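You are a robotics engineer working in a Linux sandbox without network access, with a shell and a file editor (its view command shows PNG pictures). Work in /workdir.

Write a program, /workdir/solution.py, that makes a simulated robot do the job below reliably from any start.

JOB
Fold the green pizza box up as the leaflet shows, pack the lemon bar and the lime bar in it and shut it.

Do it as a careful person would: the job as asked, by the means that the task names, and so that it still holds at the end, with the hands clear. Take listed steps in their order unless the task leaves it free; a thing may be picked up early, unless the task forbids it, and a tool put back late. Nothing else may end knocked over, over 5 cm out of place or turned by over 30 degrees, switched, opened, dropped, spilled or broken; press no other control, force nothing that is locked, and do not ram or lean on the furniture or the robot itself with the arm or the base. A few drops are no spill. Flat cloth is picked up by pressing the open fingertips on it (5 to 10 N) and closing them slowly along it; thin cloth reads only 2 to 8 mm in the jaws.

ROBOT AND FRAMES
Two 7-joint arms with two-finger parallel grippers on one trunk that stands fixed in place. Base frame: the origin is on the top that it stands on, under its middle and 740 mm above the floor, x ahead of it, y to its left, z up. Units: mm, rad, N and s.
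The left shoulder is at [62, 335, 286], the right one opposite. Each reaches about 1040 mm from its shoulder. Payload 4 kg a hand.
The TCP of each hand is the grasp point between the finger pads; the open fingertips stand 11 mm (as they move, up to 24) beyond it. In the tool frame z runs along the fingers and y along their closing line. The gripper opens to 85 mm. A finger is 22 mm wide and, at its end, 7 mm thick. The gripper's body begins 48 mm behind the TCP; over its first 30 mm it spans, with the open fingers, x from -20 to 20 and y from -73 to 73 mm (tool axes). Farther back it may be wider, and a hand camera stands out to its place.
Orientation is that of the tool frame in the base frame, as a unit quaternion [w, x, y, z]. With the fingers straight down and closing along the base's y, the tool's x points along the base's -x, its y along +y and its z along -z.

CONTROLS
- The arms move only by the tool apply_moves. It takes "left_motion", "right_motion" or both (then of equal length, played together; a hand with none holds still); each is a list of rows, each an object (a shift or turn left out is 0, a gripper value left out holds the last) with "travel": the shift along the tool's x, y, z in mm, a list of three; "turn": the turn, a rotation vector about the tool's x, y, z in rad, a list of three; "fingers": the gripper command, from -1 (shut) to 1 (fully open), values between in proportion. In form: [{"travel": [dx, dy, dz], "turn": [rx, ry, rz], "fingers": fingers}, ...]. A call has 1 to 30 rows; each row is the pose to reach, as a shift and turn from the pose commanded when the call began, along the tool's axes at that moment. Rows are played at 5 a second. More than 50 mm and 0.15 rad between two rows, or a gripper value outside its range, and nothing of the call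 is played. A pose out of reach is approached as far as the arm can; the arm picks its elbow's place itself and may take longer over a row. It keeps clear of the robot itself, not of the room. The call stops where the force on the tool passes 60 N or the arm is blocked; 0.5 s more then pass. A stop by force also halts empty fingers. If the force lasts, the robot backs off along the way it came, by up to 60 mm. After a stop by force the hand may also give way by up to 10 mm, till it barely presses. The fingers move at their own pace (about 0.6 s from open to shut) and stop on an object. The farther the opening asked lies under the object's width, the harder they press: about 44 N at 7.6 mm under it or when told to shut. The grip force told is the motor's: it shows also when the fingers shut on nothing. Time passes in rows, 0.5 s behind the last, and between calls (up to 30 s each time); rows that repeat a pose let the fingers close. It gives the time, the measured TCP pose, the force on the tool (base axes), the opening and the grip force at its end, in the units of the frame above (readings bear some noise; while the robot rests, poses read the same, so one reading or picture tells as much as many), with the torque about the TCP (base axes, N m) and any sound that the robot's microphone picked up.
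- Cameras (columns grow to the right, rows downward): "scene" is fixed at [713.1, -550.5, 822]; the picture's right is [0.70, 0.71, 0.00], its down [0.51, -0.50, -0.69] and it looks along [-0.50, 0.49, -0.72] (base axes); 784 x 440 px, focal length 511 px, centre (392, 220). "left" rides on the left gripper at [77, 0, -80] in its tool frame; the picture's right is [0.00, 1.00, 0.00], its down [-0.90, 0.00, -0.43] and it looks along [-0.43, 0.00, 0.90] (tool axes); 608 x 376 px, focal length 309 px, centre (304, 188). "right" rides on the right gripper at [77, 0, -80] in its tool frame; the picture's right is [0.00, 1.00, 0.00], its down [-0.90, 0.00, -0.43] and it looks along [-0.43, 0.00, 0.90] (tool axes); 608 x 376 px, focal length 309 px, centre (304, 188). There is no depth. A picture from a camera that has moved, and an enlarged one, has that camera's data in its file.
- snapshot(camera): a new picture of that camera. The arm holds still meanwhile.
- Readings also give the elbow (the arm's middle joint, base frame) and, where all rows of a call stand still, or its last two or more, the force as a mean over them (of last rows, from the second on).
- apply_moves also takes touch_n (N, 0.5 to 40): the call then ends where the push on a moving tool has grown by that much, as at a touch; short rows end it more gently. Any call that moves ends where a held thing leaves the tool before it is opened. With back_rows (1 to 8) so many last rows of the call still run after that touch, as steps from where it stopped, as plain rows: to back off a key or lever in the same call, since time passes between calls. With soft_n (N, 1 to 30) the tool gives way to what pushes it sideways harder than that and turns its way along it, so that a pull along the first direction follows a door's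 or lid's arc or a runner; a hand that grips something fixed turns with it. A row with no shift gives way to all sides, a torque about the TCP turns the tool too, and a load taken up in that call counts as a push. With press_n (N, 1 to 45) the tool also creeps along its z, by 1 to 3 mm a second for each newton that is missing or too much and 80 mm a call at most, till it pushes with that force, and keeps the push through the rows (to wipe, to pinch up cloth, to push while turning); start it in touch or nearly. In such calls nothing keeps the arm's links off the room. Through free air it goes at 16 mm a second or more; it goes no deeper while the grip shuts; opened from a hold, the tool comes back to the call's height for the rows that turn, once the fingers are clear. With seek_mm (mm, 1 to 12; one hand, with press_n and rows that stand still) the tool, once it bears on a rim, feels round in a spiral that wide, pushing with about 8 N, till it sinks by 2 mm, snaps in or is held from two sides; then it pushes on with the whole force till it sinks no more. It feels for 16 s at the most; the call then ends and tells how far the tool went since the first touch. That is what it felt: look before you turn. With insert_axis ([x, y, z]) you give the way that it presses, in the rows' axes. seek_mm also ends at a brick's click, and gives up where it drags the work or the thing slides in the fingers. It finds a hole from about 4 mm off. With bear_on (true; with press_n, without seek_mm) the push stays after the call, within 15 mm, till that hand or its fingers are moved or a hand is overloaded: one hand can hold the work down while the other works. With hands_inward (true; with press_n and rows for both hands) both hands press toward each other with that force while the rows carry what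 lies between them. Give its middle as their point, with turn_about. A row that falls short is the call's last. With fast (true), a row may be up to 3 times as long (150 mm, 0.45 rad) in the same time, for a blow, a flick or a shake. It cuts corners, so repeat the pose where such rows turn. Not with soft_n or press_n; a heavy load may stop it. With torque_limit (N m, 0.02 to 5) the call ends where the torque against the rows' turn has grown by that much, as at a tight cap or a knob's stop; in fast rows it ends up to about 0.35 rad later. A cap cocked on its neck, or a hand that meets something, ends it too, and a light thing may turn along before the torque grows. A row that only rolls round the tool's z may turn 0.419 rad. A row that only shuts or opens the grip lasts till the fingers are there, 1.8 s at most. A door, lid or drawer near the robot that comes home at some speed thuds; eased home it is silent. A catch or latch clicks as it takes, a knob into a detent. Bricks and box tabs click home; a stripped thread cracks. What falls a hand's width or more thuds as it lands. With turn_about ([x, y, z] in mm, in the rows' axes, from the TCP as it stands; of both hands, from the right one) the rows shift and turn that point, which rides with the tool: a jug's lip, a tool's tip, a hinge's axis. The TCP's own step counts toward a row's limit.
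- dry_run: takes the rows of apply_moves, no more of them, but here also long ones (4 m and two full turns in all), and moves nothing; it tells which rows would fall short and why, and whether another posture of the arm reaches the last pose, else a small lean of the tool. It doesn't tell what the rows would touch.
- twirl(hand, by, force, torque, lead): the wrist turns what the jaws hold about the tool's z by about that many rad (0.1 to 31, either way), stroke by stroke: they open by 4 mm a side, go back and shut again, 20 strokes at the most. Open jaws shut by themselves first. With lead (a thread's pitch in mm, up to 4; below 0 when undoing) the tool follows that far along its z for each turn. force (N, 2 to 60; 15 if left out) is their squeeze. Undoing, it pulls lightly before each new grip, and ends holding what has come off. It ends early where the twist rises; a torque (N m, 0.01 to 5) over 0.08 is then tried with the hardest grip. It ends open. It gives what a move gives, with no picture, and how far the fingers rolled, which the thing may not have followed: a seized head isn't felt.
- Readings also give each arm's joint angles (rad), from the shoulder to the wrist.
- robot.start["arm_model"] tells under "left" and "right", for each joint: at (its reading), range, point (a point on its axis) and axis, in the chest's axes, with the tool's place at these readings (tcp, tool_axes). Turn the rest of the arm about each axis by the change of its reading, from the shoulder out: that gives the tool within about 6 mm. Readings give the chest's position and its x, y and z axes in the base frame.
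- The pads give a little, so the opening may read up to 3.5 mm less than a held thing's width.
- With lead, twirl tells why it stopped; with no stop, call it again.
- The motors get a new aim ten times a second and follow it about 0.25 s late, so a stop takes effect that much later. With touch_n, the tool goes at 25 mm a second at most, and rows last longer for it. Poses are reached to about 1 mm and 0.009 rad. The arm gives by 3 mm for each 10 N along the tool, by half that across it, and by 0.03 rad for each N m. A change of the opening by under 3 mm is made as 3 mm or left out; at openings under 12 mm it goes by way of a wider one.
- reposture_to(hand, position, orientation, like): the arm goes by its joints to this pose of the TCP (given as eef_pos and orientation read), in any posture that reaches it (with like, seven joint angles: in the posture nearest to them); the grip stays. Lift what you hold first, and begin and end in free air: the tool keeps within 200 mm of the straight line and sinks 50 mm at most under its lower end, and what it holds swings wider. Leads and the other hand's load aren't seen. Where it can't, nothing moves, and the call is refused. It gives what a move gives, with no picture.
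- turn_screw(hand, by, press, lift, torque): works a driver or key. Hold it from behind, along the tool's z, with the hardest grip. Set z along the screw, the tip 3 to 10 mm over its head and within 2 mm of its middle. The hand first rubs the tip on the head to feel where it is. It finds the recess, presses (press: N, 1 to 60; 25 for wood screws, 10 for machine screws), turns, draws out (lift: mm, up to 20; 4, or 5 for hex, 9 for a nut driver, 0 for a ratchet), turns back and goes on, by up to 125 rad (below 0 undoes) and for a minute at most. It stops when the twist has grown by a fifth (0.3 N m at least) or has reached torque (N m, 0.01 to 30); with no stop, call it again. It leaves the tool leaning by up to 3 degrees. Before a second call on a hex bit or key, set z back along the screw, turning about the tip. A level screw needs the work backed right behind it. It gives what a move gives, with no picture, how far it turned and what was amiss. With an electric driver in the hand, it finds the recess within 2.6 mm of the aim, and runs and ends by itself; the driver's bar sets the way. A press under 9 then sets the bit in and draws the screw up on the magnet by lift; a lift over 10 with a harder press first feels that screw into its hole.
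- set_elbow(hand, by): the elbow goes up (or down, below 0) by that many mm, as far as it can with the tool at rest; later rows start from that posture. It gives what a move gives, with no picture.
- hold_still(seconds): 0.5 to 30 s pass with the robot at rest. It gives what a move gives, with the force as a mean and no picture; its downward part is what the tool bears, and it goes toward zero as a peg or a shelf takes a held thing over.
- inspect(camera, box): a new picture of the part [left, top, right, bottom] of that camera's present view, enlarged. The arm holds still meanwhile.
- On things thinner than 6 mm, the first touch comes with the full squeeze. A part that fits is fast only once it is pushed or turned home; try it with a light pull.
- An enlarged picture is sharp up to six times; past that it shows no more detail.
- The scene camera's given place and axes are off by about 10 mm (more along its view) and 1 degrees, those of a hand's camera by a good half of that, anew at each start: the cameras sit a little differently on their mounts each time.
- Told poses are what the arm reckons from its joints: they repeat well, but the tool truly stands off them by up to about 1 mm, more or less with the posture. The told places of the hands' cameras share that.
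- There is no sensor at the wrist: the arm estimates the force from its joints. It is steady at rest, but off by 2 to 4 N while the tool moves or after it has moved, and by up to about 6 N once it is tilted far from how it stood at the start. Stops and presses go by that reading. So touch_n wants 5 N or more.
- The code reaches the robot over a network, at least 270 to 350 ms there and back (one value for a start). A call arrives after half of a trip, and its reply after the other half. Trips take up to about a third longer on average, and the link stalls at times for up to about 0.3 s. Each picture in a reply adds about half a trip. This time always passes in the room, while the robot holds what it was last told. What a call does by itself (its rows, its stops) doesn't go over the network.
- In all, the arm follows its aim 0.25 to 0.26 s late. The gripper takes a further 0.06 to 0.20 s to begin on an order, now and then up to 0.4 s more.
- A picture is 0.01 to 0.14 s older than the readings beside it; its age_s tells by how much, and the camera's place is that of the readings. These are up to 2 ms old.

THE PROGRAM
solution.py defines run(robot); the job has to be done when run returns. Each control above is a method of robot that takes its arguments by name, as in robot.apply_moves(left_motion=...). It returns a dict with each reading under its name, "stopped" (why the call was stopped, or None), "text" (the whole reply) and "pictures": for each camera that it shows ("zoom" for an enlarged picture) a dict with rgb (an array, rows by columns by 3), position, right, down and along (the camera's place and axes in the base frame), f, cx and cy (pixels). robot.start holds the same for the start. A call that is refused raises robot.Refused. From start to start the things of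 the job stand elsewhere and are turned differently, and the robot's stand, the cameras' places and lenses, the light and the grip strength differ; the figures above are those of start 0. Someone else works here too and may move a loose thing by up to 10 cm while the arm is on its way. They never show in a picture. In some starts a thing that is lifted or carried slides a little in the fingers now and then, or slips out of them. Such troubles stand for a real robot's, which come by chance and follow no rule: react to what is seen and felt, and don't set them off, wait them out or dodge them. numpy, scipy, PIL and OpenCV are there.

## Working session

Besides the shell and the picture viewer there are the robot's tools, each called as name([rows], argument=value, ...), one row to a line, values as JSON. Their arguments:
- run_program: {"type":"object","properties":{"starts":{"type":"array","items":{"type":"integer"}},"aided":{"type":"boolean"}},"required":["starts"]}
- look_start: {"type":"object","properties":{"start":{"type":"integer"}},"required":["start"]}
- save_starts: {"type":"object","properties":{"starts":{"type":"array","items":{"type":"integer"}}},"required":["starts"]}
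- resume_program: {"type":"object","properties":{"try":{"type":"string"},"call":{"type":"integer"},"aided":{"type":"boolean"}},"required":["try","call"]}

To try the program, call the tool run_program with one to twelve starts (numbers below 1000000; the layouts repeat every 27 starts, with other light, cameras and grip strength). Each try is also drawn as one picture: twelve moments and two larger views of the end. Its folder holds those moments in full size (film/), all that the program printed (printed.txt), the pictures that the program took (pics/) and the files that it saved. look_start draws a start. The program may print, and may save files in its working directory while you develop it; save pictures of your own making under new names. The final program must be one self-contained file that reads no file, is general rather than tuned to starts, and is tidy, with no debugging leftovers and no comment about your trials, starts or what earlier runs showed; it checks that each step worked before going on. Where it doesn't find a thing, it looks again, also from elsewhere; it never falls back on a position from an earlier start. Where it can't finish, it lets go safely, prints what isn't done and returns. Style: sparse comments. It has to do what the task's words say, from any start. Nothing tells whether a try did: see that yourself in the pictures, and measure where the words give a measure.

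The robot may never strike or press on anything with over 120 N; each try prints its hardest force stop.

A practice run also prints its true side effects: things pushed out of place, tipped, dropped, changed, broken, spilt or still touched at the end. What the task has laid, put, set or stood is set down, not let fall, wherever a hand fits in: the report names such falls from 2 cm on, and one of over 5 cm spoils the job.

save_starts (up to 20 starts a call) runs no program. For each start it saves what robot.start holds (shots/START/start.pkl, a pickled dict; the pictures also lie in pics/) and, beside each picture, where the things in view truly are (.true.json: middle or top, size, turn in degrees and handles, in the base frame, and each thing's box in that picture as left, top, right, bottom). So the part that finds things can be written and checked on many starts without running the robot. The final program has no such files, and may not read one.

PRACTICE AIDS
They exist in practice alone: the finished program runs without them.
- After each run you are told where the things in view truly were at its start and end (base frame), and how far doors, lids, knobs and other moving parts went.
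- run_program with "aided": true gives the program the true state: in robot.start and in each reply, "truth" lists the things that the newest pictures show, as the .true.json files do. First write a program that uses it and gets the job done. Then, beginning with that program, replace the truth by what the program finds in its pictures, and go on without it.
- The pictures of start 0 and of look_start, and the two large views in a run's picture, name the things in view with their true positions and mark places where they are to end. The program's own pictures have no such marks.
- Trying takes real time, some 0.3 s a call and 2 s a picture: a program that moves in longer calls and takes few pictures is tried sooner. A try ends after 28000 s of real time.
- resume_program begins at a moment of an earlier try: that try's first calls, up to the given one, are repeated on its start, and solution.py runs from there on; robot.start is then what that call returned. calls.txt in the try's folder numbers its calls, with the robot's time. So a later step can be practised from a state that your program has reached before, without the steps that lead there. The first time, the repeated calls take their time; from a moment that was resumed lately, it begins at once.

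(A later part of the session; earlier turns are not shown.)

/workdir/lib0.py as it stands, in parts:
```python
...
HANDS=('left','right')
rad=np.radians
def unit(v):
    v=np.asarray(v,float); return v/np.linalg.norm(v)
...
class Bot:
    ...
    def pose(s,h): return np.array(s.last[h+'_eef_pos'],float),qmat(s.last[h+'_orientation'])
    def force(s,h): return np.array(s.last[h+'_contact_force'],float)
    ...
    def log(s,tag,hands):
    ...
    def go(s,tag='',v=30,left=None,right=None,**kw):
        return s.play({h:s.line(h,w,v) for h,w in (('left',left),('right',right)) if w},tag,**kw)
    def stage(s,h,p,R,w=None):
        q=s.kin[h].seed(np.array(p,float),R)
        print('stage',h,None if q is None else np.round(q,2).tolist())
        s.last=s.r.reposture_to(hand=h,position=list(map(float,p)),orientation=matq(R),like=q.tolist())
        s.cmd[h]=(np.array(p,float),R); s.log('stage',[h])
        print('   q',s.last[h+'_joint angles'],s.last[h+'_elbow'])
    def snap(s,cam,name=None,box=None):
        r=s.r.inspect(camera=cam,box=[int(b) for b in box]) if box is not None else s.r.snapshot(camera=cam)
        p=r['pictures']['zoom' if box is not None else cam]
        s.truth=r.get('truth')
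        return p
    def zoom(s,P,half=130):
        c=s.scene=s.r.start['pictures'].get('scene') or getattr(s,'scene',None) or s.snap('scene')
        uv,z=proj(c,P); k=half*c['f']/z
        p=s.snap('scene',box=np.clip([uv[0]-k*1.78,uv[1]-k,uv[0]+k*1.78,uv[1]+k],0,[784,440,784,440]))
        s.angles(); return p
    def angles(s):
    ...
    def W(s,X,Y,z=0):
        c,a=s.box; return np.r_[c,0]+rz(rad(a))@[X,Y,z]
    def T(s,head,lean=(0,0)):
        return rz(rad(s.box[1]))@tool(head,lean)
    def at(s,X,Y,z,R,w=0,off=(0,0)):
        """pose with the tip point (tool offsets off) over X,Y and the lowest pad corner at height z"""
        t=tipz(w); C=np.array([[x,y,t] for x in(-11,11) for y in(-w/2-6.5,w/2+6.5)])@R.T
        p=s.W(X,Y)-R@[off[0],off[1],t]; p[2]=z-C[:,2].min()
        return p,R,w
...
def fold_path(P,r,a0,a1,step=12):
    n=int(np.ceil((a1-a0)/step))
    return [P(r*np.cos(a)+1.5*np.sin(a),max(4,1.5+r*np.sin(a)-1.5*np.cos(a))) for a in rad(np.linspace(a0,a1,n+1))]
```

resume_program(try="014_start24", call=2, aided=true)

```text
start 24: the program ran to its end; ended at 75 s after 35 calls; force stops 0; side effects: gift is still touched; picture: runs/015_start24/film.png
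truly, at the start (base frame, mm): green pizza box middle [232.0, -163.0, 2.0], turned 179.0 degrees; lemon bar middle [255.0, 114.0, 10.0], turned 42.0 degrees; green pizza box inside top [232.0, -165.0, 3.0], turned 179.0 degrees; lime bar middle [124.0, 127.0, 10.0], turned -9.0 degrees; green pizza box left back ear middle [333.0, -271.0, 2.0], turned to 0.0 degrees (shut 90.0, open 0.0); green pizza box left lid wing middle [321.0, -377.0, 2.0], turned to 0.0 degrees (shut 90.0, open 0.0); green pizza box left side middle [334.0, -164.0, 2.0], turned to -0.0 degrees (shut 90.0, open 0.0); green pizza box left front ear middle [335.0, -57.0, 2.0], turned to -0.0 degrees (shut 90.0, open 0.0); green pizza box back wall middle [231.0, -270.0, 2.0], turned to -0.0 degrees (shut 90.0, open 0.0); green pizza box lid middle [230.0, -372.0, 2.0], turned to 0.0 degrees (shut 90.0, open 0.0); green pizza box inner wall middle [234.0, 2.0, 2.0], turned to 0.0 degrees (shut 90.0, open 0.0); green pizza box wall top middle [234.0, -27.0, 2.0], turned to -0.0 degrees (shut 90.0, open 0.0); green pizza box front wall middle [233.0, -56.0, 2.0], turned to -0.0 degrees (shut 90.0, open 0.0); green pizza box lid flap middle [229.0, -470.0, 2.0], turned to 0.0 degrees (shut 90.0, open 0.0)
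truly, at the end (base frame, mm): green pizza box middle [222.0, -162.0, 1.0], turned -176.0 degrees; lemon bar middle [255.0, 114.0, 10.0], turned 42.0 degrees; green pizza box inside top [222.0, -164.0, 3.0], turned -176.0 degrees; lime bar middle [124.0, 127.0, 10.0], turned -9.0 degrees; green pizza box back wall middle [229.0, -269.0, 2.0], turned to 0.5 degrees (shut 90.0, open 0.0); green pizza box left side middle [324.0, -156.0, 2.0], turned to 0.4 degrees (shut 90.0, open 0.0); green pizza box left front ear middle [317.0, -49.0, 2.0], turned to -0.0 degrees (shut 90.0, open 0.0); green pizza box right back ear middle [127.0, -275.0, 2.0], turned to 0.2 degrees (shut 90.0, open 0.0); green pizza box right side middle [120.0, -169.0, 2.0], turned to 0.2 degrees (shut 90.0, open 0.0); green pizza box left back ear middle [331.0, -263.0, 2.0], turned to 0.1 degrees (shut 90.0, open 0.0); green pizza box lid middle [235.0, -371.0, 2.0], turned to -0.5 degrees (shut 90.0, open 0.0); green pizza box front wall middle [216.0, -55.0, 2.0], turned to 0.2 degrees (shut 90.0, open 0.0); green pizza box wall top middle [214.0, -27.0, 2.0], turned to -0.0 degrees (shut 90.0, open 0.0); green pizza box right lid wing middle [144.0, -380.0, 2.0], turned to -0.0 degrees (shut 90.0, open 0.0); green pizza box right front ear middle [114.0, -62.0, 2.0], turned to -0.0 degrees (shut 90.0, open 0.0); green pizza box inner wall middle [212.0, 2.0, 2.0], turned to -0.0 degrees (shut 90.0, open 0.0)
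truly, parts that move: green pizza box left back ear turns from 90 (shut) to 0 (open) degrees: 0 at the start, 0 to 0.1 on the way, 0.1 at the end; green pizza box left lid wing turns from 90 (shut) to 0 (open) degrees: 0 at the start, 0 to 0 on the way, -0 at the end; green pizza box left side turns from 90 (shut) to 0 (open) degrees: -0 at the start, -0 to 13.5 on the way, 0.4 at the end; green pizza box left front ear turns from 90 (shut) to 0 (open) degrees: -0 at the start, -0 to -0 on the way, -0 at the end; green pizza box back wall turns from 90 (shut) to 0 (open) degrees: -0 at the start, -0 to 0.5 on the way, 0.5 at the end; green pizza box lid turns from 90 (shut) to 0 (open) degrees: 0 at the start, -0.5 to 0 on the way, -0.5 at the end; green pizza box inner wall turns from 90 (shut) to 0 (open) degrees: 0 at the start, 0 to 0 on the way, -0 at the end; green pizza box wall top turns from 90 (shut) to 0 (open) degrees: -0 at the start, -0 to -0 on the way, -0 at the end
0 LS=3
   push e [6.5 0.8 2.4] z 25.1 F [9.4 1.4 0.9] ang 2.7
      T: LS=5
   rise2 e [5.8 1.3 1.1] z 27.3 F [ 9.6  1.4 -0.6] ang 5.3
      T: pizza box=[230, -163, 1]y-180 LS=8
   rise5 e [4.8 1.4 0.8] z 30.0 F [ 8.4  2.  -0.8] ang 8.2
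      T: LS=12
   rise9 e [ 4.3  1.6 -0.3] z 32.9 F [ 6.   2.3 -1.4] ang 11.6
   wait e [ 4.1  1.7 -0.3] z 32.9 F [ 5.8  2.7 -1.1] ang 11.6
      T: LS=1
   off e [-0.7 -0.7  0.3] z 33.5 F [-0.1  0.4  1.4] ang 0.5
180 (0, -10) -1.5 9
   over e [-0.6 -0.2  0.6] z 40.6 F [-0.2 -0.6  0.7] ang 0.5
   down e [-0.7 -0.2  0.2] z 23.7 F [0.6 0.  1.6] ang 0.5
      T: pizza box=[229, -163, 1]y-180 LS=3
   push e [ 7.5 -0.1  2.5] z 26.0 F [10.   0.3  1.6] ang 2.6
      T: pizza box=[229, -163, 1]y-179 LS=6
   rise2 e [6.3 0.5 1.4] z 28.4 F [9.6 0.7 0.4] ang 5.5
      T: LS=8
   rise5 e [5.7 0.9 0.4] z 30.4 F [8.5 1.8 0.2] ang 7.8
      T: pizza box=[228, -163, 1]y-179 LS=11
   rise9 e [ 4.7  1.2 -0.1] z 33.9 F [ 7.7  0.9 -0.9] ang 11.4
      T: LS=12
   wait e [4.4 1.5 0.4] z 34.4 F [ 7.   2.2 -0.5] ang 12.0
      T: LS=1
   off e [-0.8 -0.3  0.1] z 34.1 F [-0.3 -0.2  2.1] ang 0.7
180 (0, -10) -3.5 9
   over e [-0.9 -0.7  0.5] z 40.5 F [-0.3 -0.1  2.3] ang 0.7
   down e [-1.4 -0.4 -0.1] z 21.4 F [-0.5  0.5  1.2] ang 0.7
      T: LS=2
   push e [7.5 0.5 2.1] z 23.6 F [10.9  1.9  1.3] ang 2.2
      T: pizza box=[227, -163, 1]y-179 LS=7
   rise2 e [6.5 1.  1.3] z 28.3 F [10.5  3.3 -0.1] ang 7.4
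      T: pizza box=[227, -163, 1]y-178 LS=10
   rise5 e [6.2 1.3 0.7] z 30.7 F [ 9.4  3.2 -1.1] ang 10.2
      T: LS=14
   rise9 e [ 4.9  1.3 -0.3] z 33.7 F [ 8.7  3.4 -1.7] ang 13.5
      T: pizza box=[226, -162, 1]y-178
   wait e [ 4.7  1.5 -0.3] z 33.7 F [ 8.4  3.8 -1.4] ang 13.5
      T: LS=0
   off e [-0.6 -0.9  0.3] z 34.3 F [-1.3  1.5  0.8] ang 0.1
180 (0, 0) -3 14
   over e [-1.1 -0.2  1.2] z 40.4 F [0.3 1.  0.2] ang 0.1
   down e [-1.  -0.8 -0.2] z 21.0 F [-0.1  0.4 -0.2] ang 0.2
      T: pizza box=[224, -162, 1]y-177 BW=1 LS=2
   push e [9.7 2.6 1.8] z 23.0 F [14.3  5.4  0.6] ang 1.7
      T: pizza box=[223, -162, 1]y-177 LS=6
   rise2 e [8.2 3.2 0.8] z 27.0 F [12.4  6.  -0.5] ang 6.2
      T: LS=10
   rise5 e [7.8 3.5 0.8] z 30.0 F [10.7  5.9 -0.5] ang 9.5
      T: pizza box=[222, -162, 1]y-177 LS=13
   rise9 e [ 7.   3.5 -0.6] z 32.6 F [ 9.6  5.4 -0.9] ang 12.6
      T: pizza box=[222, -162, 1]y-176
   wait e [ 6.7  3.6 -0.6] z 32.6 F [ 9.   5.7 -0.7] ang 12.6
      T: LS=0
   off e [-1.1 -0.3  0.4] z 33.6 F [-1.   1.   0.6] ang 0.4
```

```bash
cd /workdir; cat mont.py; ls runs/014_start24/film; head -22 runs/015_start24/printed.txt
```

```text
import sys,glob,cv2,numpy as np
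# mont.py run_dir [pattern] [cols] [width] [first] [last]
d=sorted(glob.glob('runs/%s*'%sys.argv[1]))[-1]
a=sys.argv[2:]+[None]*5
pat=a[0] or '*'; cols=int(a[1] or 3); w=int(a[2] or 600)
fs=[f for f in sorted(glob.glob(d+'/pics/*%s*.png'%pat.replace('*',''))) if '/000_' not in f] if pat!='film' else sorted(glob.glob(d+'/film/*.png'))
fs=fs[int(a[3] or 0):int(a[4] or 999)]
h=int(w*.58); T=[]
for f in fs:
    im=cv2.resize(cv2.imread(f),(w,h),interpolation=cv2.INTER_AREA); cv2.putText(im,f.split('/')[-1][:-4],(4,16),0,.55,(255,0,255),2); T.append(im)
while len(T)%cols: T.append(T[0]*0)
cv2.imwrite('v/m.png',np.vstack([np.hstack(T[i:i+cols]) for i in range(0,len(T),cols)])); print(d,len(fs))
00_0s.png
01_13s.png
02_13s.png
03_23s.png
04_29s.png
05_34s.png
06_34s.png
07_40s.png
08_54s.png
09_61s.png
10_61s.png
11_62s.png
      T: pizza box=[232, -163, 2]y179 lemon bar=[255, 114, 10]y42 lime bar=[124, 127, 10]y-9
[26] down |L [ 363.2 -111.1  145.1] e[ 0.2 -0.3  0.3] a0.011 w0.0 F[0.5 1.3 0.9] |R [ 214.7 -216.7   33.9] e[-0.4  0.1 -0.5] a0.006 w0.0 F[ 2.1 -0.5  0. ]
[28] hold |L F[0.6 1.2 0.8] |R [ 215.2 -216.7   26. ] e[ 0.1  0.1 13.6] a0.010 w0.0 F[ 3.6  1.  42. ]
      T: pizza box=[232, -163, 1]y179 L=-0
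180 (0, 0) -1.5 9
   over e [-0.8 -0.4 -0. ] z 39.2 F [0.4 0.7 0.6] ang 0.2
   down e [-0.9 -0.5 -0.1] z 22.6 F [0.  0.6 1.4] ang 0.2
      T: pizza box=[231, -163, 1]y180 LS=3
   push e [6.5 0.8 2.4] z 25.1 F [9.4 1.4 0.9] ang 2.7
      T: LS=5
   rise2 e [5.8 1.3 1.1] z 27.3 F [ 9.6  1.4 -0.6] ang 5.3
      T: pizza box=[230, -163, 1]y-180 LS=8
   rise5 e [4.8 1.4 0.8] z 30.0 F [ 8.4  2.  -0.8] ang 8.2
      T: LS=12
   rise9 e [ 4.3  1.6 -0.3] z 32.9 F [ 6.   2.3 -1.4] ang 11.6
   wait e [ 4.1  1.7 -0.3] z 32.9 F [ 5.8  2.7 -1.1] ang 11.6
      T: LS=1
   off e [-0.7 -0.7  0.3] z 33.5 F [-0.1  0.4  1.4] ang 0.5
180 (0, -10) -1.5 9
   over e [-0.6 -0.2  0.6] z 40.6 F [-0.2 -0.6  0.7] ang 0.5
   down e [-0.7 -0.2  0.2] z 23.7 F [0.6 0.  1.6] ang 0.5
      T: pizza box=[229, -163, 1]y-180 LS=3
```

View /workdir/runs/014_start24/film.png

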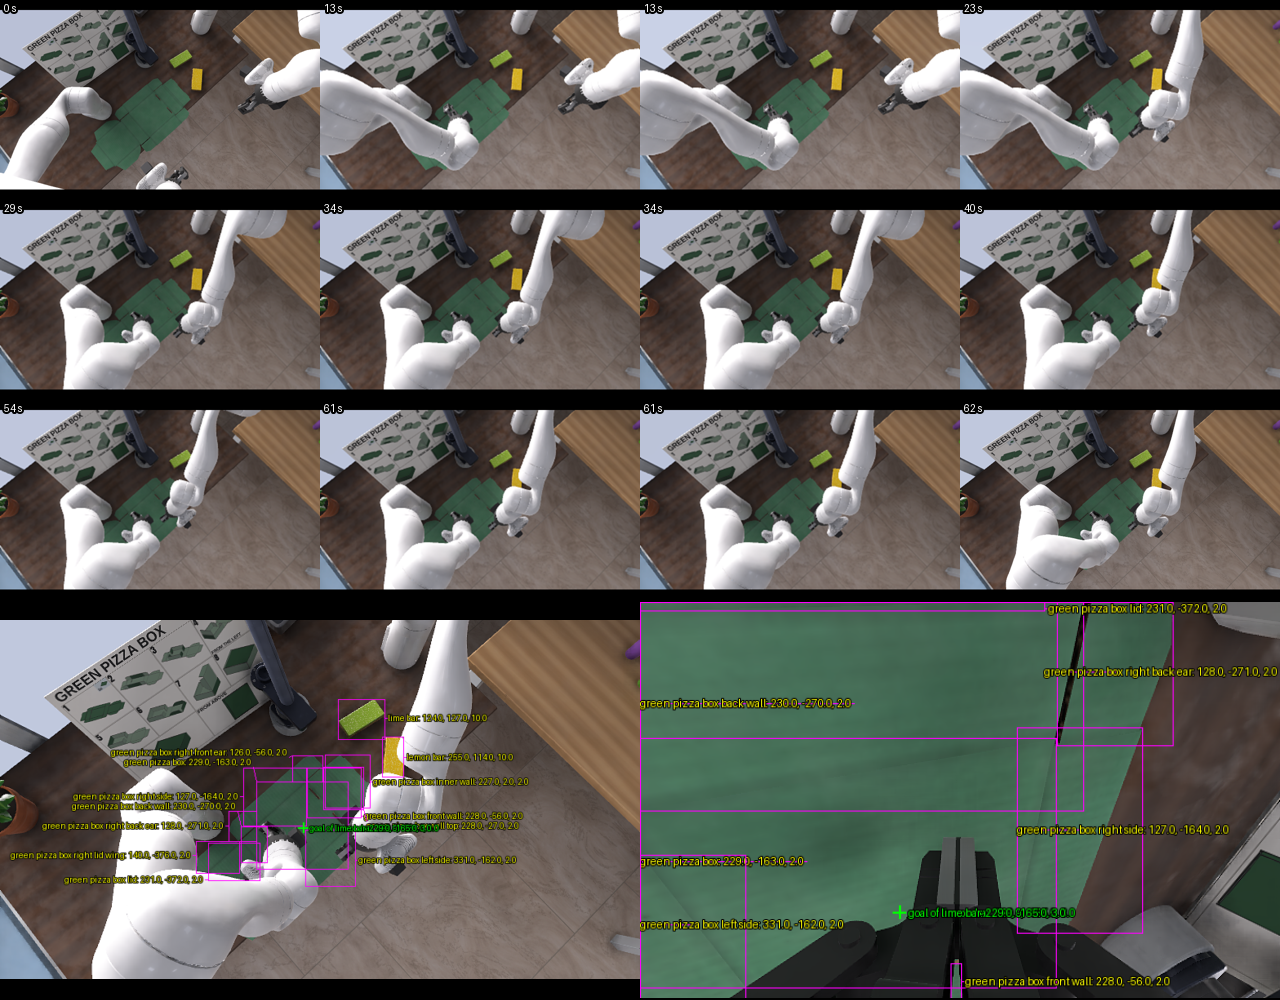

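```bash
cd /workdir; cat > e8.py <<'E'
def run(robot):
    b=Bot(robot); b.snap('scene'); b.angles(); b.box=b.tbox
    b.go(right=[b.at(25,50,150,b.T(90,(-22,10)))])
    b.verbose=False
    h='left'
    for name,X,Y,lean,w in (('table',110,-175,(0,0),0),('card',0,-50,(0,0),0),('card',0,-50,(0,-12),0),('card',0,-50,(-10,-20),0),('card',0,-50,(0,0),40),('card',0,-50,(0,0),85)):
        F=b.T(180,lean)
        if name=='table': X,Y=-110,-165
        b.go(left=[b.at(X,Y,25,F,w),(None,)])
        s=f'{name} {lean} w{w}:'
        for z in (5,1.5,-1,-4,-8,-12):
            b.go(v=6,left=[b.at(X,Y,z,F,w)])
            s+=f"  [{z}] {z+b.pose(h)[0][2]-b.cmd[h][0][2]:.1f} {b.force(h)[2]:.1f}N"
        print(s,b.last['left_gripper_width'])
        b.go(left=[b.at(X,Y,25,F,w)])
E
cat lib0.py e8.py > solution.py
```

```text
(no output)
```

resume_program(try="014_start24", call=2, aided=true)

```text
start 24: the program ran to its end; ended at 85 s after 50 calls; force stops 0; side effects: none; picture: runs/016_start24/film.png
truly, at the start (base frame, mm): green pizza box middle [232.0, -163.0, 2.0], turned 179.0 degrees; lemon bar middle [255.0, 114.0, 10.0], turned 42.0 degrees; green pizza box inside top [232.0, -165.0, 3.0], turned 179.0 degrees; lime bar middle [124.0, 127.0, 10.0], turned -9.0 degrees; green pizza box left back ear middle [333.0, -271.0, 2.0], turned to 0.0 degrees (shut 90.0, open 0.0); green pizza box left lid wing middle [321.0, -377.0, 2.0], turned to 0.0 degrees (shut 90.0, open 0.0); green pizza box left side middle [334.0, -164.0, 2.0], turned to -0.0 degrees (shut 90.0, open 0.0); green pizza box left front ear middle [335.0, -57.0, 2.0], turned to -0.0 degrees (shut 90.0, open 0.0); green pizza box back wall middle [231.0, -270.0, 2.0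], turned to -0.0 degrees (shut 90.0, open 0.0); green pizza box lid middle [230.0, -372.0, 2.0], turned to 0.0 degrees (shut 90.0, open 0.0); green pizza box inner wall middle [234.0, 2.0, 2.0], turned to 0.0 degrees (shut 90.0, open 0.0); green pizza box wall top middle [234.0, -27.0, 2.0], turned to -0.0 degrees (shut 90.0, open 0.0); green pizza box front wall middle [233.0, -56.0, 2.0], turned to -0.0 degrees (shut 90.0, open 0.0); green pizza box lid flap middle [229.0, -470.0, 2.0], turned to 0.0 degrees (shut 90.0, open 0.0)
truly, at the end (base frame, mm): green pizza box middle [232.0, -163.0, 2.0], turned 179.0 degrees; lemon bar middle [255.0, 114.0, 10.0], turned 42.0 degrees; green pizza box inside top [232.0, -165.0, 3.0], turned 179.0 degrees; lime bar middle [124.0, 127.0, 10.0], turned -9.0 degrees; green pizza box front wall middle [234.0, -56.0, 2.0], turned to -0.0 degrees (shut 90.0, open 0.0); green pizza box wall top middle [234.0, -27.0, 2.0], turned to 0.0 degrees (shut 90.0, open 0.0); green pizza box left side middle [334.0, -164.0, 2.0], turned to 0.0 degrees (shut 90.0, open 0.0); green pizza box right side middle [130.0, -162.0, 2.0], turned to 0.0 degrees (shut 90.0, open 0.0); green pizza box inner wall middle [234.0, 2.0, 2.0], turned to -0.0 degrees (shut 90.0, open 0.0); green pizza box left front ear middle [336.0, -57.0, 2.0], turned to 0.0 degrees (shut 90.0, open 0.0); green pizza box right front ear middle [132.0, -54.0, 2.0], turned to 0.0 degrees (shut 90.0, open 0.0); green pizza box back wall middle [231.0, -270.0, 2.0], turned to 0.0 degrees (shut 90.0, open 0.0); green pizza box left back ear middle [333.0, -271.0, 2.0], turned to 0.0 degrees (shut 90.0, open 0.0); green pizza box right back ear middle [129.0, -269.0, 2.0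], turned to 0.0 degrees (shut 90.0, open 0.0); green pizza box lid middle [230.0, -372.0, 2.0], turned to -0.0 degrees (shut 90.0, open 0.0); green pizza box right lid wing middle [138.0, -375.0, 2.0], turned to 0.0 degrees (shut 90.0, open 0.0)
truly, parts that move: green pizza box left back ear turns from 90 (shut) to 0 (open) degrees: 0 at the start, 0 to 0 on the way, 0 at the end; green pizza box left lid wing turns from 90 (shut) to 0 (open) degrees: 0 at the start, 0 to 0 on the way, 0 at the end; green pizza box left side turns from 90 (shut) to 0 (open) degrees: -0 at the start, -0 to -0 on the way, 0 at the end; green pizza box left front ear turns from 90 (shut) to 0 (open) degrees: -0 at the start, -0 to -0 on the way, 0 at the end; green pizza box back wall turns from 90 (shut) to 0 (open) degrees: -0 at the start, -0 to -0 on the way, 0 at the end; green pizza box lid turns from 90 (shut) to 0 (open) degrees: 0 at the start, 0 to 0 on the way, -0 at the end; green pizza box inner wall turns from 90 (shut) to 0 (open) degrees: 0 at the start, 0 to 0 on the way, -0 at the end; green pizza box wall top turns from 90 (shut) to 0 (open) degrees: -0 at the start, -0 to -0 on the way, 0 at the end
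      T: pizza box=[232, -163, 2]y179 lemon bar=[255, 114, 10]y42 lime bar=[124, 127, 10]y-9
[25]  |L F[0.  1.2 0.5] |R [ 214.7 -216.7  176. ] e[-0.4  0.1 -0.4] a0.002 w0.0 F[ 1.9 -0.1 -1.4]
table (0, 0) w0:  [5] 4.8 0.9N  [1.5] 1.7 0.5N  [-1] -0.2 1.1N  [-4] -0.3 7.2N  [-8] -0.3 15.8N  [-12] -0.4 24.4N 0.0
card (0, 0) w0:  [5] 6.0 1.2N  [1.5] 2.7 1.6N  [-1] 2.6 4.3N  [-4] 2.5 10.5N  [-8] 2.3 18.5N  [-12] 2.2 26.7N 0.0
card (0, -12) w0:  [5] 5.9 1.1N  [1.5] 2.6 1.6N  [-1] 1.7 4.8N  [-4] 1.4 8.7N  [-8] 1.1 17.0N  [-12] 1.0 25.7N 0.0
card (-10, -20) w0:  [5] 6.1 1.0N  [1.5] 2.7 0.7N  [-1] 1.4 3.0N  [-4] 0.6 9.2N  [-8] 0.3 17.0N  [-12] 0.1 26.0N 0.0
card (0, 0) w40:  [5] 5.9 1.1N  [1.5] 3.2 1.7N  [-1] 2.9 7.1N  [-4] 2.7 11.4N  [-8] 2.2 19.1N  [-12] 2.0 27.4N 41.2
card (0, 0) w85:  [5] 4.6 2.2N  [1.5] 2.9 3.6N  [-1] 2.7 9.9N  [-4] 2.6 13.5N  [-8] 2.4 21.6N  [-12] 2.4 29.7N 85.6
```

```bash
cd /workdir
cat >> lib0.py <<'E'
def hold(b,h,X,Y,R,F=38,w=0):
    b.go('hold0',**{h:[b.at(X,Y,9,R,w)]}); f0=b.force(h)[2]
    z=-8
    b.go('hold1',v=5,**{h:[b.at(X,Y,z,R,w)]}); f=b.force(h)[2]-f0
    z=3-(3-z)*min(1.8,F/max(f,1))
    b.go('hold2',v=5,**{h:[b.at(X,Y,z,R,w)]})
def edge(b,h,P,L,F=12,top=45,tip=-1.5):
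    b.go('edge0',v=8,**{h:[P(L+6,8),P(L+6,tip)]}); f0=b.force(h)
    n=unit(P(1,0)[0]-P(0,0)[0]); d=6
    for _ in range(3):
        b.go('edge1',v=6,**{h:[P(L-d,tip)]}); f=(b.force(h)-f0)@n
        if f>F-3: break
        d+=min(6,(F-f)/1.5)
    d+=max(0,(F-f)/1.5)
    way=[P(L-d,tip)]
    for a in range(9,top+1,9):
        a=rad(a); r=L-d*(1-.35*a)
        way.append(P(r*np.cos(a),r*np.sin(a)+tip+.5))
    b.go('lift',v=6,**{h:way})
    b.go('rel',v=10,**{h:[P(L+3,L*np.sin(a)-3),P(L+3,4)]})
E
cat > e9.py <<'E'
def run(robot):
    b=Bot(robot); b.box=b.tbox
    p,R,w=b.at(-130,0,120,b.T(180)); b.stage('right',p,R)
    p,R,w=b.at(45,0,120,b.T(0,(12,0))); b.stage('left',p,R)
    b.go(left=[(None,None,0)],right=[(None,None,0)])
    hold(b,'left',50,0,b.T(0,(12,0)))
    P=lambda u,z:b.at(-76.5-u,0,z,b.T(180),0,(-11,0)); h='right'
    b.go(right=[P(57,20)])
    edge(b,h,P,51)
    b.go('fold',v=10,right=fold_path(P,38,10,140))
    b.go('back',v=20,right=[P(-10,45),P(20,45)])
    b.go('fold',v=10,right=fold_path(P,38,70,140)); b.last=robot.hold_still(seconds=10); b.log('',[h])
    b.go('back',v=20,right=[P(-10,45),P(20,45)])
    b.go('fold',v=10,right=fold_path(P,40,70,165))
    b.zoom(b.W(0,0,30))
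    b.go('back',v=20,right=[P(-10,45),P(20,45),P(20,70)])
    b.go('rel',left=[b.at(50,0,20,b.T(0,(12,0)))])
E
cat lib0.py e9.py > solution.py
```

```text
(no output)
```

run_program(starts=[26], aided=true)

```text
start 26: the program ran to its end; ended at 56 s after 20 calls; force stops 0; side effects: none; picture: runs/017_start26/film.png
truly, at the start (base frame, mm): green pizza box middle [203.0, -123.0, 2.0], turned 179.0 degrees; lemon bar middle [242.0, 140.0, 10.0], turned -119.0 degrees; green pizza box inside top [203.0, -125.0, 3.0], turned 179.0 degrees; lime bar middle [19.0, 144.0, 10.0], turned 160.0 degrees; green pizza box left back ear middle [303.0, -231.0, 2.0], turned to 0.0 degrees (shut 90.0, open 0.0); green pizza box left lid wing middle [291.0, -337.0, 2.0], turned to 0.0 degrees (shut 90.0, open 0.0); green pizza box left front ear middle [307.0, -17.0, 2.0], turned to -0.0 degrees (shut 90.0, open 0.0); green pizza box left side middle [305.0, -125.0, 2.0], turned to -0.0 degrees (shut 90.0, open 0.0); green pizza box lid middle [200.0, -332.0, 2.0], turned to 0.0 degrees (shut 90.0, open 0.0); green pizza box back wall middle [201.0, -230.0, 2.0], turned to -0.0 degrees (shut 90.0, open 0.0); green pizza box inner wall middle [206.0, 42.0, 2.0], turned to 0.0 degrees (shut 90.0, open 0.0); green pizza box lid flap middle [198.0, -429.0, 2.0], turned to 0.0 degrees (shut 90.0, open 0.0); green pizza box wall top middle [205.0, 13.0, 2.0], turned to -0.0 degrees (shut 90.0, open 0.0); green pizza box front wall middle [205.0, -16.0, 2.0], turned to -0.0 degrees (shut 90.0, open 0.0); green pizza box right lid wing middle [108.0, -334.0, 2.0], turned to 0.0 degrees (shut 90.0, open 0.0); green pizza box right back ear middle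 [99.0, -228.0, 2.0], turned to 0.0 degrees (shut 90.0, open 0.0)
truly, at the end (base frame, mm): green pizza box middle [203.0, -124.0, 2.0], turned 179.0 degrees; lemon bar middle [242.0, 140.0, 10.0], turned -119.0 degrees; green pizza box inside top [203.0, -126.0, 3.0], turned 179.0 degrees; lime bar middle [19.0, 144.0, 10.0], turned 160.0 degrees; green pizza box right side middle [100.0, -123.0, 2.0], turned to 0.2 degrees (shut 90.0, open 0.0); green pizza box left side middle [305.0, -126.0, 2.0], turned to 0.3 degrees (shut 90.0, open 0.0); green pizza box right front ear middle [102.0, -15.0, 2.0], turned to 0.0 degrees (shut 90.0, open 0.0); green pizza box right back ear middle [99.0, -230.0, 2.0], turned to 0.1 degrees (shut 90.0, open 0.0); green pizza box front wall middle [204.0, -17.0, 2.0], turned to 0.0 degrees (shut 90.0, open 0.0); green pizza box back wall middle [201.0, -231.0, 2.0], turned to 0.1 degrees (shut 90.0, open 0.0); green pizza box left front ear middle [306.0, -18.0, 2.0], turned to -0.0 degrees (shut 90.0, open 0.0); green pizza box left back ear middle [303.0, -232.0, 2.0], turned to 0.1 degrees (shut 90.0, open 0.0); green pizza box wall top middle [204.0, 12.0, 2.0], turned to -0.0 degrees (shut 90.0, open 0.0); green pizza box inner wall middle [205.0, 40.0, 2.0], turned to -0.0 degrees (shut 90.0, open 0.0); green pizza box right lid wing middle [108.0, -336.0, 2.0], turned to 0.0 degrees (shut 90.0, open 0.0); green pizza box lid middle [200.0, -333.0, 2.0], turned to -0.1 degrees (shut 90.0, open 0.0)
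truly, parts that move: green pizza box left back ear turns from 90 (shut) to 0 (open) degrees: 0 at the start, 0 to 0.1 on the way, 0.1 at the end; green pizza box left lid wing turns from 90 (shut) to 0 (open) degrees: 0 at the start, 0 to 0 on the way, 0 at the end; green pizza box left front ear turns from 90 (shut) to 0 (open) degrees: -0 at the start, -0 to -0 on the way, -0 at the end; green pizza box left side turns from 90 (shut) to 0 (open) degrees: -0 at the start, -0 to 0.3 on the way, 0.3 at the end; green pizza box lid turns from 90 (shut) to 0 (open) degrees: 0 at the start, -0.1 to 0 on the way, -0.1 at the end; green pizza box back wall turns from 90 (shut) to 0 (open) degrees: -0 at the start, -0 to 0.1 on the way, 0.1 at the end; green pizza box inner wall turns from 90 (shut) to 0 (open) degrees: 0 at the start, 0 to 0 on the way, -0 at the end; green pizza box lid flap turns from 90 (shut) to 0 (open) degrees: 0 at the start, 0 to 0 on the way, 0 at the end
0, 10]y-119 lime bar=[19, 144, 10]y160
stage right [0.51, 0.32, -0.16, 2.09, 0.07, 0.74, -0.74]
[10] stage |L F[ 0.1 -0.1  0.2] |R [ 333.3 -125.7  143.8] e[ 0.3 -0.4 -0.4] a0.004 w85.2 F[-1.3 -1.9  0.3]
   q [0.501, 0.321, -0.171, 2.087, 0.08, 0.738, -0.738] [178.2, -271.0, 685.0]
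stage left [1.71, 0.53, 0.3, 1.75, 0.08, 0.85, 1.66]
[14] stage |L [ 152.5 -121.9  146. ] e[-0.5  0.2  0. ] a0.003 w85.2 F[ 2.  -1.4 -0.3] |R F[-1.2 -1.9  0.4]
   q [1.733, 0.532, 0.333, 1.752, 0.054, 0.85, 1.677] [31.0, 116.1, 647.0]
[16]  |L [ 152.7 -121.9  146. ] e[-0.3  0.2  0. ] a0.003 w0.0 F[ 2.  -1.5 -0.3] |R [ 333.  -125.2  143.7] e[ 0.   0.1 -0.5] a0.004 w0.0 F[-1.  -1.6  0.5]
[18] hold0 |L [ 147.4 -122.6   34.5] e[-0.6 -0.6 -0.5] a0.003 w0.0 F[ 1.3 -0.6  1.5] |R F[-1.  -1.6  0.5]
[19] hold1 |L [ 147.9 -121.8   28.6] e[-0.1  0.2 10.6] a0.007 w0.0 F[ 0.4  6.4 24.9] |R F[-1.  -1.6  0.5]
[20] hold2 |L [ 147.9 -121.9   28.5] e[-0.1  0.1 17.4] a0.010 w0.0 F[-0.2 10.2 37.8] |R F[-1.  -1.6  0.5]
      T: L=-0
[22]  |L F[-0.2  9.9 37.8] |R [ 347.1 -125.6   44.1] e[-0.4 -0.1 -0.1] a0.004 w0.0 F[-2.3  0.1  1.4]
[24] edge0 |L F[-0.2  9.9 37.7] |R [ 347.4 -125.    22.2] e[-0.1  0.5 -0.5] a0.003 w0.0 F[-2.9 -0.2  2.5]
[25] edge1 |L F[-0.1  9.8 37.6] |R [ 345.3 -125.3   23.1] e[9.8 0.  0.4] a0.024 w0.0 F[13.6 -4.1 -2.9]
[28] lift |L F[-0.6  9.  36.4] |R [ 323.5 -125.    56.4] e[0.  0.1 0.2] a0.004 w0.0 F[-0.5 -0.8 -2.7]
      T: pizza box=[202, -124, 2]y179
[30] rel |L F[-0.6  8.8 36.4] |R [ 344.6 -125.3   28.4] e[0.1 0.2 0.2] a0.004 w0.0 F[-0.7 -0.1  2.3]
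[33] fold |L F[-0.5  8.6 36.2] |R [ 262.6 -124.1   51.4] e[ 0.3 -0.1  0.1] a0.002 w0.0 F[-1.   0.8  2.5]
[35] back |L F[-0.5  8.5 36.2] |R [ 310.3 -124.8   69.5] e[-0.2  0.1  0.3] a0.003 w0.0 F[-4.1 -0.3  2. ]
[37] fold |L F[-0.4  8.3 36.1] |R [ 262.7 -124.6   51.9] e[ 0.4 -0.6  0.6] a0.004 w0.0 F[-1.  -0.3  2.1]
[48]  |L F[-0.3  7.8 35.9] |R [ 262.8 -124.5   52.1] e[ 0.5 -0.5  0.8] a0.004 w0.0 F[-1.  -0.2  2. ]
      T: pizza box=[203, -124, 2]y179
[49] back |L F[-0.4  7.7 36. ] |R [ 310.8 -125.2   68.7] e[ 0.3 -0.3 -0.5] a0.001 w0.0 F[-1.7 -2.5  0.1]
[52] fold |L F[-0.3  7.7 35.9] |R [ 252.1 -123.7   37.9] e[-0.1  0.2  0.4] a0.004 w0.0 F[-2.1 -0.4  2.8]
      T: pizza box=[203, -125, 2]y179
[55] back |L F[-0.2  7.6 35.7] |R [ 310.9 -124.8   95.3] e[0.4 0.1 1.1] a0.004 w0.0 F[-3.4  0.1  0.1]
[56] rel |L [ 147.7 -122.3   45.8] e[-0.3 -0.3 -0.2] a0.005 w0.0 F[ 0.4 -0.4 -0.7] |R F[-3.5  0.2  0.1]
      T: pizza box=[203, -124, 2]y179
```

```bash
cd /workdir
python3 - <<'E'
s=open('lib0.py').read()
s=s.replace("""    b.go('edge0',v=8,**{h:[P(L+6,8),P(L+6,tip)]}); f0=b.force(h)
""","""    b.go('touch',v=6,**{h:[P(L-16,8),P(L-16,-1.5)]})
    tip=b.pose(h)[0][2]-P(L-16,2.6)[0][2]+tip
    b.go('edge0',v=8,**{h:[P(L-16,6),P(L+5,6),P(L+5,tip)]}); f0=b.force(h); print('tip',tip)
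""").replace("top=45,tip=-1.5):\n    b.go","top=45,tip=0.2):\n    b.go")
open('lib0.py','w').write(s)
s=open('e9.py').read()
s=s.replace("b=Bot(robot); b.box=b.tbox","b=Bot(robot); b.snap('scene'); b.angles(); b.box=b.tbox").replace("    p,R,w=b.at","    #p,R,w=b.at")
open('e9.py','w').write(s)
E
cat lib0.py e9.py > solution.py; head -4 runs/017_start26/calls.txt
```

```text
1 9.5 s reposture_to
2 14.5 s reposture_to
3 16.1 s apply_moves
4 17.7 s apply_moves
```

resume_program(try="017_start26", call=2, aided=true)

```text
start 26: the program ran to its end; ended at 59 s after 21 calls; force stops 0; side effects: none; picture: runs/018_start26/film.png
truly, at the start (base frame, mm): green pizza box middle [203.0, -123.0, 2.0], turned 179.0 degrees; lemon bar middle [242.0, 140.0, 10.0], turned -119.0 degrees; green pizza box inside top [203.0, -125.0, 3.0], turned 179.0 degrees; lime bar middle [19.0, 144.0, 10.0], turned 160.0 degrees; green pizza box left back ear middle [303.0, -231.0, 2.0], turned to 0.0 degrees (shut 90.0, open 0.0); green pizza box left lid wing middle [291.0, -337.0, 2.0], turned to 0.0 degrees (shut 90.0, open 0.0); green pizza box left front ear middle [307.0, -17.0, 2.0], turned to -0.0 degrees (shut 90.0, open 0.0); green pizza box left side middle [305.0, -125.0, 2.0], turned to -0.0 degrees (shut 90.0, open 0.0); green pizza box lid middle [200.0, -332.0, 2.0], turned to 0.0 degrees (shut 90.0, open 0.0); green pizza box back wall middle [201.0, -230.0, 2.0], turned to -0.0 degrees (shut 90.0, open 0.0); green pizza box inner wall middle [206.0, 42.0, 2.0], turned to 0.0 degrees (shut 90.0, open 0.0); green pizza box lid flap middle [198.0, -429.0, 2.0], turned to 0.0 degrees (shut 90.0, open 0.0); green pizza box wall top middle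 [205.0, 13.0, 2.0], turned to -0.0 degrees (shut 90.0, open 0.0); green pizza box front wall middle [205.0, -16.0, 2.0], turned to -0.0 degrees (shut 90.0, open 0.0); green pizza box right lid wing middle [108.0, -334.0, 2.0], turned to 0.0 degrees (shut 90.0, open 0.0); green pizza box right back ear middle [99.0, -228.0, 2.0], turned to 0.0 degrees (shut 90.0, open 0.0)
truly, at the end (base frame, mm): green pizza box middle [202.0, -124.0, 2.0], turned 180.0 degrees; lemon bar middle [242.0, 140.0, 10.0], turned -119.0 degrees; green pizza box inside top [202.0, -126.0, 3.0], turned 180.0 degrees; lime bar middle [19.0, 144.0, 10.0], turned 160.0 degrees; green pizza box right side middle [100.0, -123.0, 2.0], turned to 0.2 degrees (shut 90.0, open 0.0); green pizza box left side middle [281.0, -125.0, 27.0], turned to 85.8 degrees (shut 90.0, open 0.0); green pizza box right front ear middle [101.0, -16.0, 2.0], turned to 0.0 degrees (shut 90.0, open 0.0); green pizza box left front ear middle [295.0, -21.0, 26.0], turned to -28.6 degrees (shut 90.0, open 0.0); green pizza box left back ear middle [293.0, -228.0, 26.0], turned to -28.6 degrees (shut 90.0, open 0.0); green pizza box right back ear middle [99.0, -230.0, 2.0], turned to 0.2 degrees (shut 90.0, open 0.0); green pizza box front wall middle [203.0, -17.0, 2.0], turned to 0.0 degrees (shut 90.0, open 0.0); green pizza box back wall middle [201.0, -231.0, 2.0], turned to 0.1 degrees (shut 90.0, open 0.0); green pizza box wall top middle [203.0, 12.0, 2.0], turned to -0.0 degrees (shut 90.0, open 0.0); green pizza box inner wall middle [204.0, 41.0, 2.0], turned to -0.0 degrees (shut 90.0, open 0.0); green pizza box right lid wing middle [109.0, -336.0, 2.0], turned to 0.0 degrees (shut 90.0, open 0.0); green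 pizza box lid middle [201.0, -333.0, 2.0], turned to -0.1 degrees (shut 90.0, open 0.0)
truly, parts that move: green pizza box left back ear turns from 90 (shut) to 0 (open) degrees: 0 at the start, -45 to 0 on the way, -28.6 at the end; green pizza box left lid wing turns from 90 (shut) to 0 (open) degrees: 0 at the start, 0 to 0 on the way, -0 at the end; green pizza box left front ear turns from 90 (shut) to 0 (open) degrees: -0 at the start, -45.1 to -0 on the way, -28.6 at the end; green pizza box left side turns from 90 (shut) to 0 (open) degrees: -0 at the start, -0.1 to 152 on the way, 85.8 at the end; green pizza box lid turns from 90 (shut) to 0 (open) degrees: 0 at the start, -0.2 to 0 on the way, -0.1 at the end; green pizza box back wall turns from 90 (shut) to 0 (open) degrees: -0 at the start, -0 to 0.2 on the way, 0.1 at the end; green pizza box inner wall turns from 90 (shut) to 0 (open) degrees: 0 at the start, 0 to 0 on the way, -0 at the end; green pizza box lid flap turns from 90 (shut) to 0 (open) degrees: 0 at the start, 0 to 0 on the way, 0 at the end
      T: pizza box=[203, -123, 2]y179 lemon bar=[242, 140, 10]y-119 lime bar=[19, 144, 10]y160
[17]  |L [ 152.8 -122.   146.5] e[0.2 0.  0.3] a0.002 w0.0 F[ 2.1 -1.5 -0.4] |R [ 333.  -125.3  143.7] e[-0.2  0.5  0. ] a0.000 w0.0 F[-0.8 -2.   0.2]
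[18] hold0 |L [ 148.  -122.5   34.8] e[ 0.  -0.5 -0.2] a0.003 w0.0 F[1.9 0.2 1.1] |R F[-0.8 -2.1  0.3]
[20] hold1 |L [ 147.9 -122.2   28.8] e[-0.1 -0.2 10.8] a0.007 w0.0 F[ 1.6  5.3 25.4] |R F[-0.7 -2.   0.3]
[21] hold2 |L [ 148.  -122.2   28.7] e[ 0.  -0.2 16.9] a0.009 w0.0 F[ 1.   9.1 38.5] |R F[-0.8 -2.   0.4]
      T: L=-0
[23]  |L F[ 0.9  9.  38.5] |R [ 347.2 -125.2   44.8] e[-0.3  0.3  0.6] a0.005 w0.0 F[-3.3  0.8  1.3]
[25] touch |L F[ 1.   8.8 38.3] |R [ 324.6 -125.    26.9] e[-0.9  0.1  4.2] a0.005 w0.0 F[-3.5 -0.6 11.8]
      T: LS=-0
[27] edge0 |L F[ 1.   8.8 38.2] |R [ 346.5 -125.1   24.8] e[0.  0.4 0.3] a0.005 w0.0 F[-2.8  0.   1.6]
      T: LS=0
tip 0.26364791498325674
[28] edge1 |L F[ 1.   8.5 38.2] |R [ 341.1 -124.8   26. ] e[5.6 0.5 1.5] a0.017 w0.0 F[ 8.8 -2.3 -0.1]
      T: LS=1
[31] lift |L F[ 0.8  8.3 38. ] |R [ 322.5 -124.1   58.5] e[-0.8  1.   0.6] a0.005 w0.0 F[ 1.3 -1.   0.1]
      T: LS=4
[33] rel |L F[ 0.9  8.2 38. ] |R [ 344.2 -125.1   29.1] e[-0.3  0.4  0.9] a0.005 w0.0 F[-1.4 -0.2  2.1]
      T: pizza box=[203, -124, 2]y179
[36] fold |L F[-0.2  7.1 37.2] |R [ 263.3 -123.3   53.6] e[1.  0.7 2.3] a0.010 w0.0 F[-0.3 -1.4  5.4]
      T: pizza box=[202, -124, 1]y180 LS=135 LFE=-1
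[38] back |L F[-0.1  7.  37.3] |R [ 310.3 -124.5   70.1] e[-0.2  0.4  0.9] a0.006 w0.0 F[-4.4 -2.2 -0.1]
      T: pizza box=[202, -124, 2]y180 LS=68
[40] fold |L F[-0.6  6.6 37.1] |R [ 263.2 -122.9   53.6] e[0.9 1.1 2.3] a0.007 w0.0 F[ 4.1 -1.1  5.3]
      T: pizza box=[202, -124, 1]y180 LS=135
[51]  |L F[-0.6  6.2 37.1] |R [ 263.1 -123.2   53.4] e[0.8 0.8 2.1] a0.007 w0.0 F[ 3.9 -1.2  5.1]
      T: LFE=-2
[52] back |L F[-0.6  6.1 37.1] |R [ 309.9 -124.2   70.3] e[-0.6  0.7  1.1] a0.008 w0.0 F[-3.3 -1.7  2.1]
      T: pizza box=[202, -124, 2]y180 LS=80 LFE=-1
[55] fold |L F[-0.5  6.  36.9] |R [ 255.8 -123.4   48.2] e[ 3.6  0.5 10.7] a0.011 w0.0 F[ 5.3 -4.  27.9]
      T: pizza box=[202, -124, 1]y180 LS=147 LFE=-24
      T: LS=152 LFE=-45 LBE=-45
[58] back |L F[-0.4  5.9 36.9] |R [ 310.2 -124.4   95.4] e[-0.3  0.5  1.2] a0.005 w0.0 F[-1.2  0.3 -1.2]
      T: pizza box=[202, -124, 2]y180 LS=86 LFE=-29 LBE=-29
[59] rel |L [ 148.5 -122.1   45.3] e[ 0.5 -0.1 -0.7] a0.004 w0.0 F[ 1.2 -1.7 -1.7] |R F[-1.2  0.3 -1.2]
```

```bash
cd /workdir
python3 - <<'E'
s=open('lib0.py').read()
s=s[:s.index('def edge(b,h')]+'''def edge(b,h,P,L,F=12,top=30,tip=0.2):
    b.go('touch',v=6,**{h:[P(L-16,8),P(L-16,-1.5)]})
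    tip=b.pose(h)[0][2]-P(L-16,2.6)[0][2]+tip
    b.go('edge0',v=8,**{h:[P(L-16,6),P(L+5,6),P(L+5,tip)]}); f0=b.force(h)
    n=unit(P(1,0)[0]-P(0,0)[0]); d=6
    for _ in range(3):
        b.go('edge1',v=6,**{h:[P(L-d,tip)]}); f=(b.force(h)-f0)@n
        if f>F-3: break
        d+=min(6,(F-f)/1.5)
    d+=max(0,(F-f)/1.5)
    way=[]
    for a in np.linspace(0,rad(top),4)[1:]:
        way.append(P((L-d)*np.cos(a),(L-d)*np.sin(a)+tip))
    b.go('lift',v=12,**{h:way+[P(L+5,L*np.sin(a)-3),P(L+5,tip)]})
    return [P(L-d,tip),P(L-d-1,6),P(L-d-4,12),P(L-d-9,19)]
def sync(b):
    for h in HANDS: b.cmd[h]=b.pose(h)
'''
open('lib0.py','w').write(s)
E
cat > e10.py <<'E'
def wait(b,t):
    b.last=b.r.hold_still(seconds=t); b.log('wait%g'%t,[])
def run(robot):
    b=Bot(robot); b.snap('scene'); b.angles(); b.box=b.tbox
    b.go(left=[(None,None,0)],right=[(None,None,0)])
    hold(b,'left',50,0,b.T(0,(12,0)))
    P=lambda u,z:b.at(-76.5-u,0,z,b.T(180),0,(-11,0)); h='right'
    b.go(right=[P(57,20)])
    way=edge(b,h,P,51)
    b.go('fold',v=8,right=way+fold_path(P,38,40,134))
    for t in (0,5,10,20):
        if t:
            b.go('fold',v=12,right=fold_path(P,38,70,134)); wait(b,t)
        b.go('back',v=20,right=[P(-10,45),P(22,45)])
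    b.go('rel',left=[b.at(50,0,20,b.T(0,(12,0)))],right=[P(22,70)])
    b.box=b.tbox
    H=b.T(180,(-8,0))
    P=lambda u,z:b.at(76.5+u,0,z,b.T(0),0,(-11,0)); h='left'
    b.go('swap',left=[P(57,40),P(57,20)],right=[b.at(-42,0,70,H)])
    hold(b,'right',-42,0,H)
    way=edge(b,h,P,51)
    b.go('fold',v=8,left=way+fold_path(P,38,40,134)); wait(b,25)
    b.go('back',v=20,left=[P(-10,45),P(22,45),P(22,70)])
    b.go('rel',right=[b.at(-42,0,70,H)]); wait(b,20)
E
cat lib0.py e10.py > solution.py
```

```text
(no output)
```

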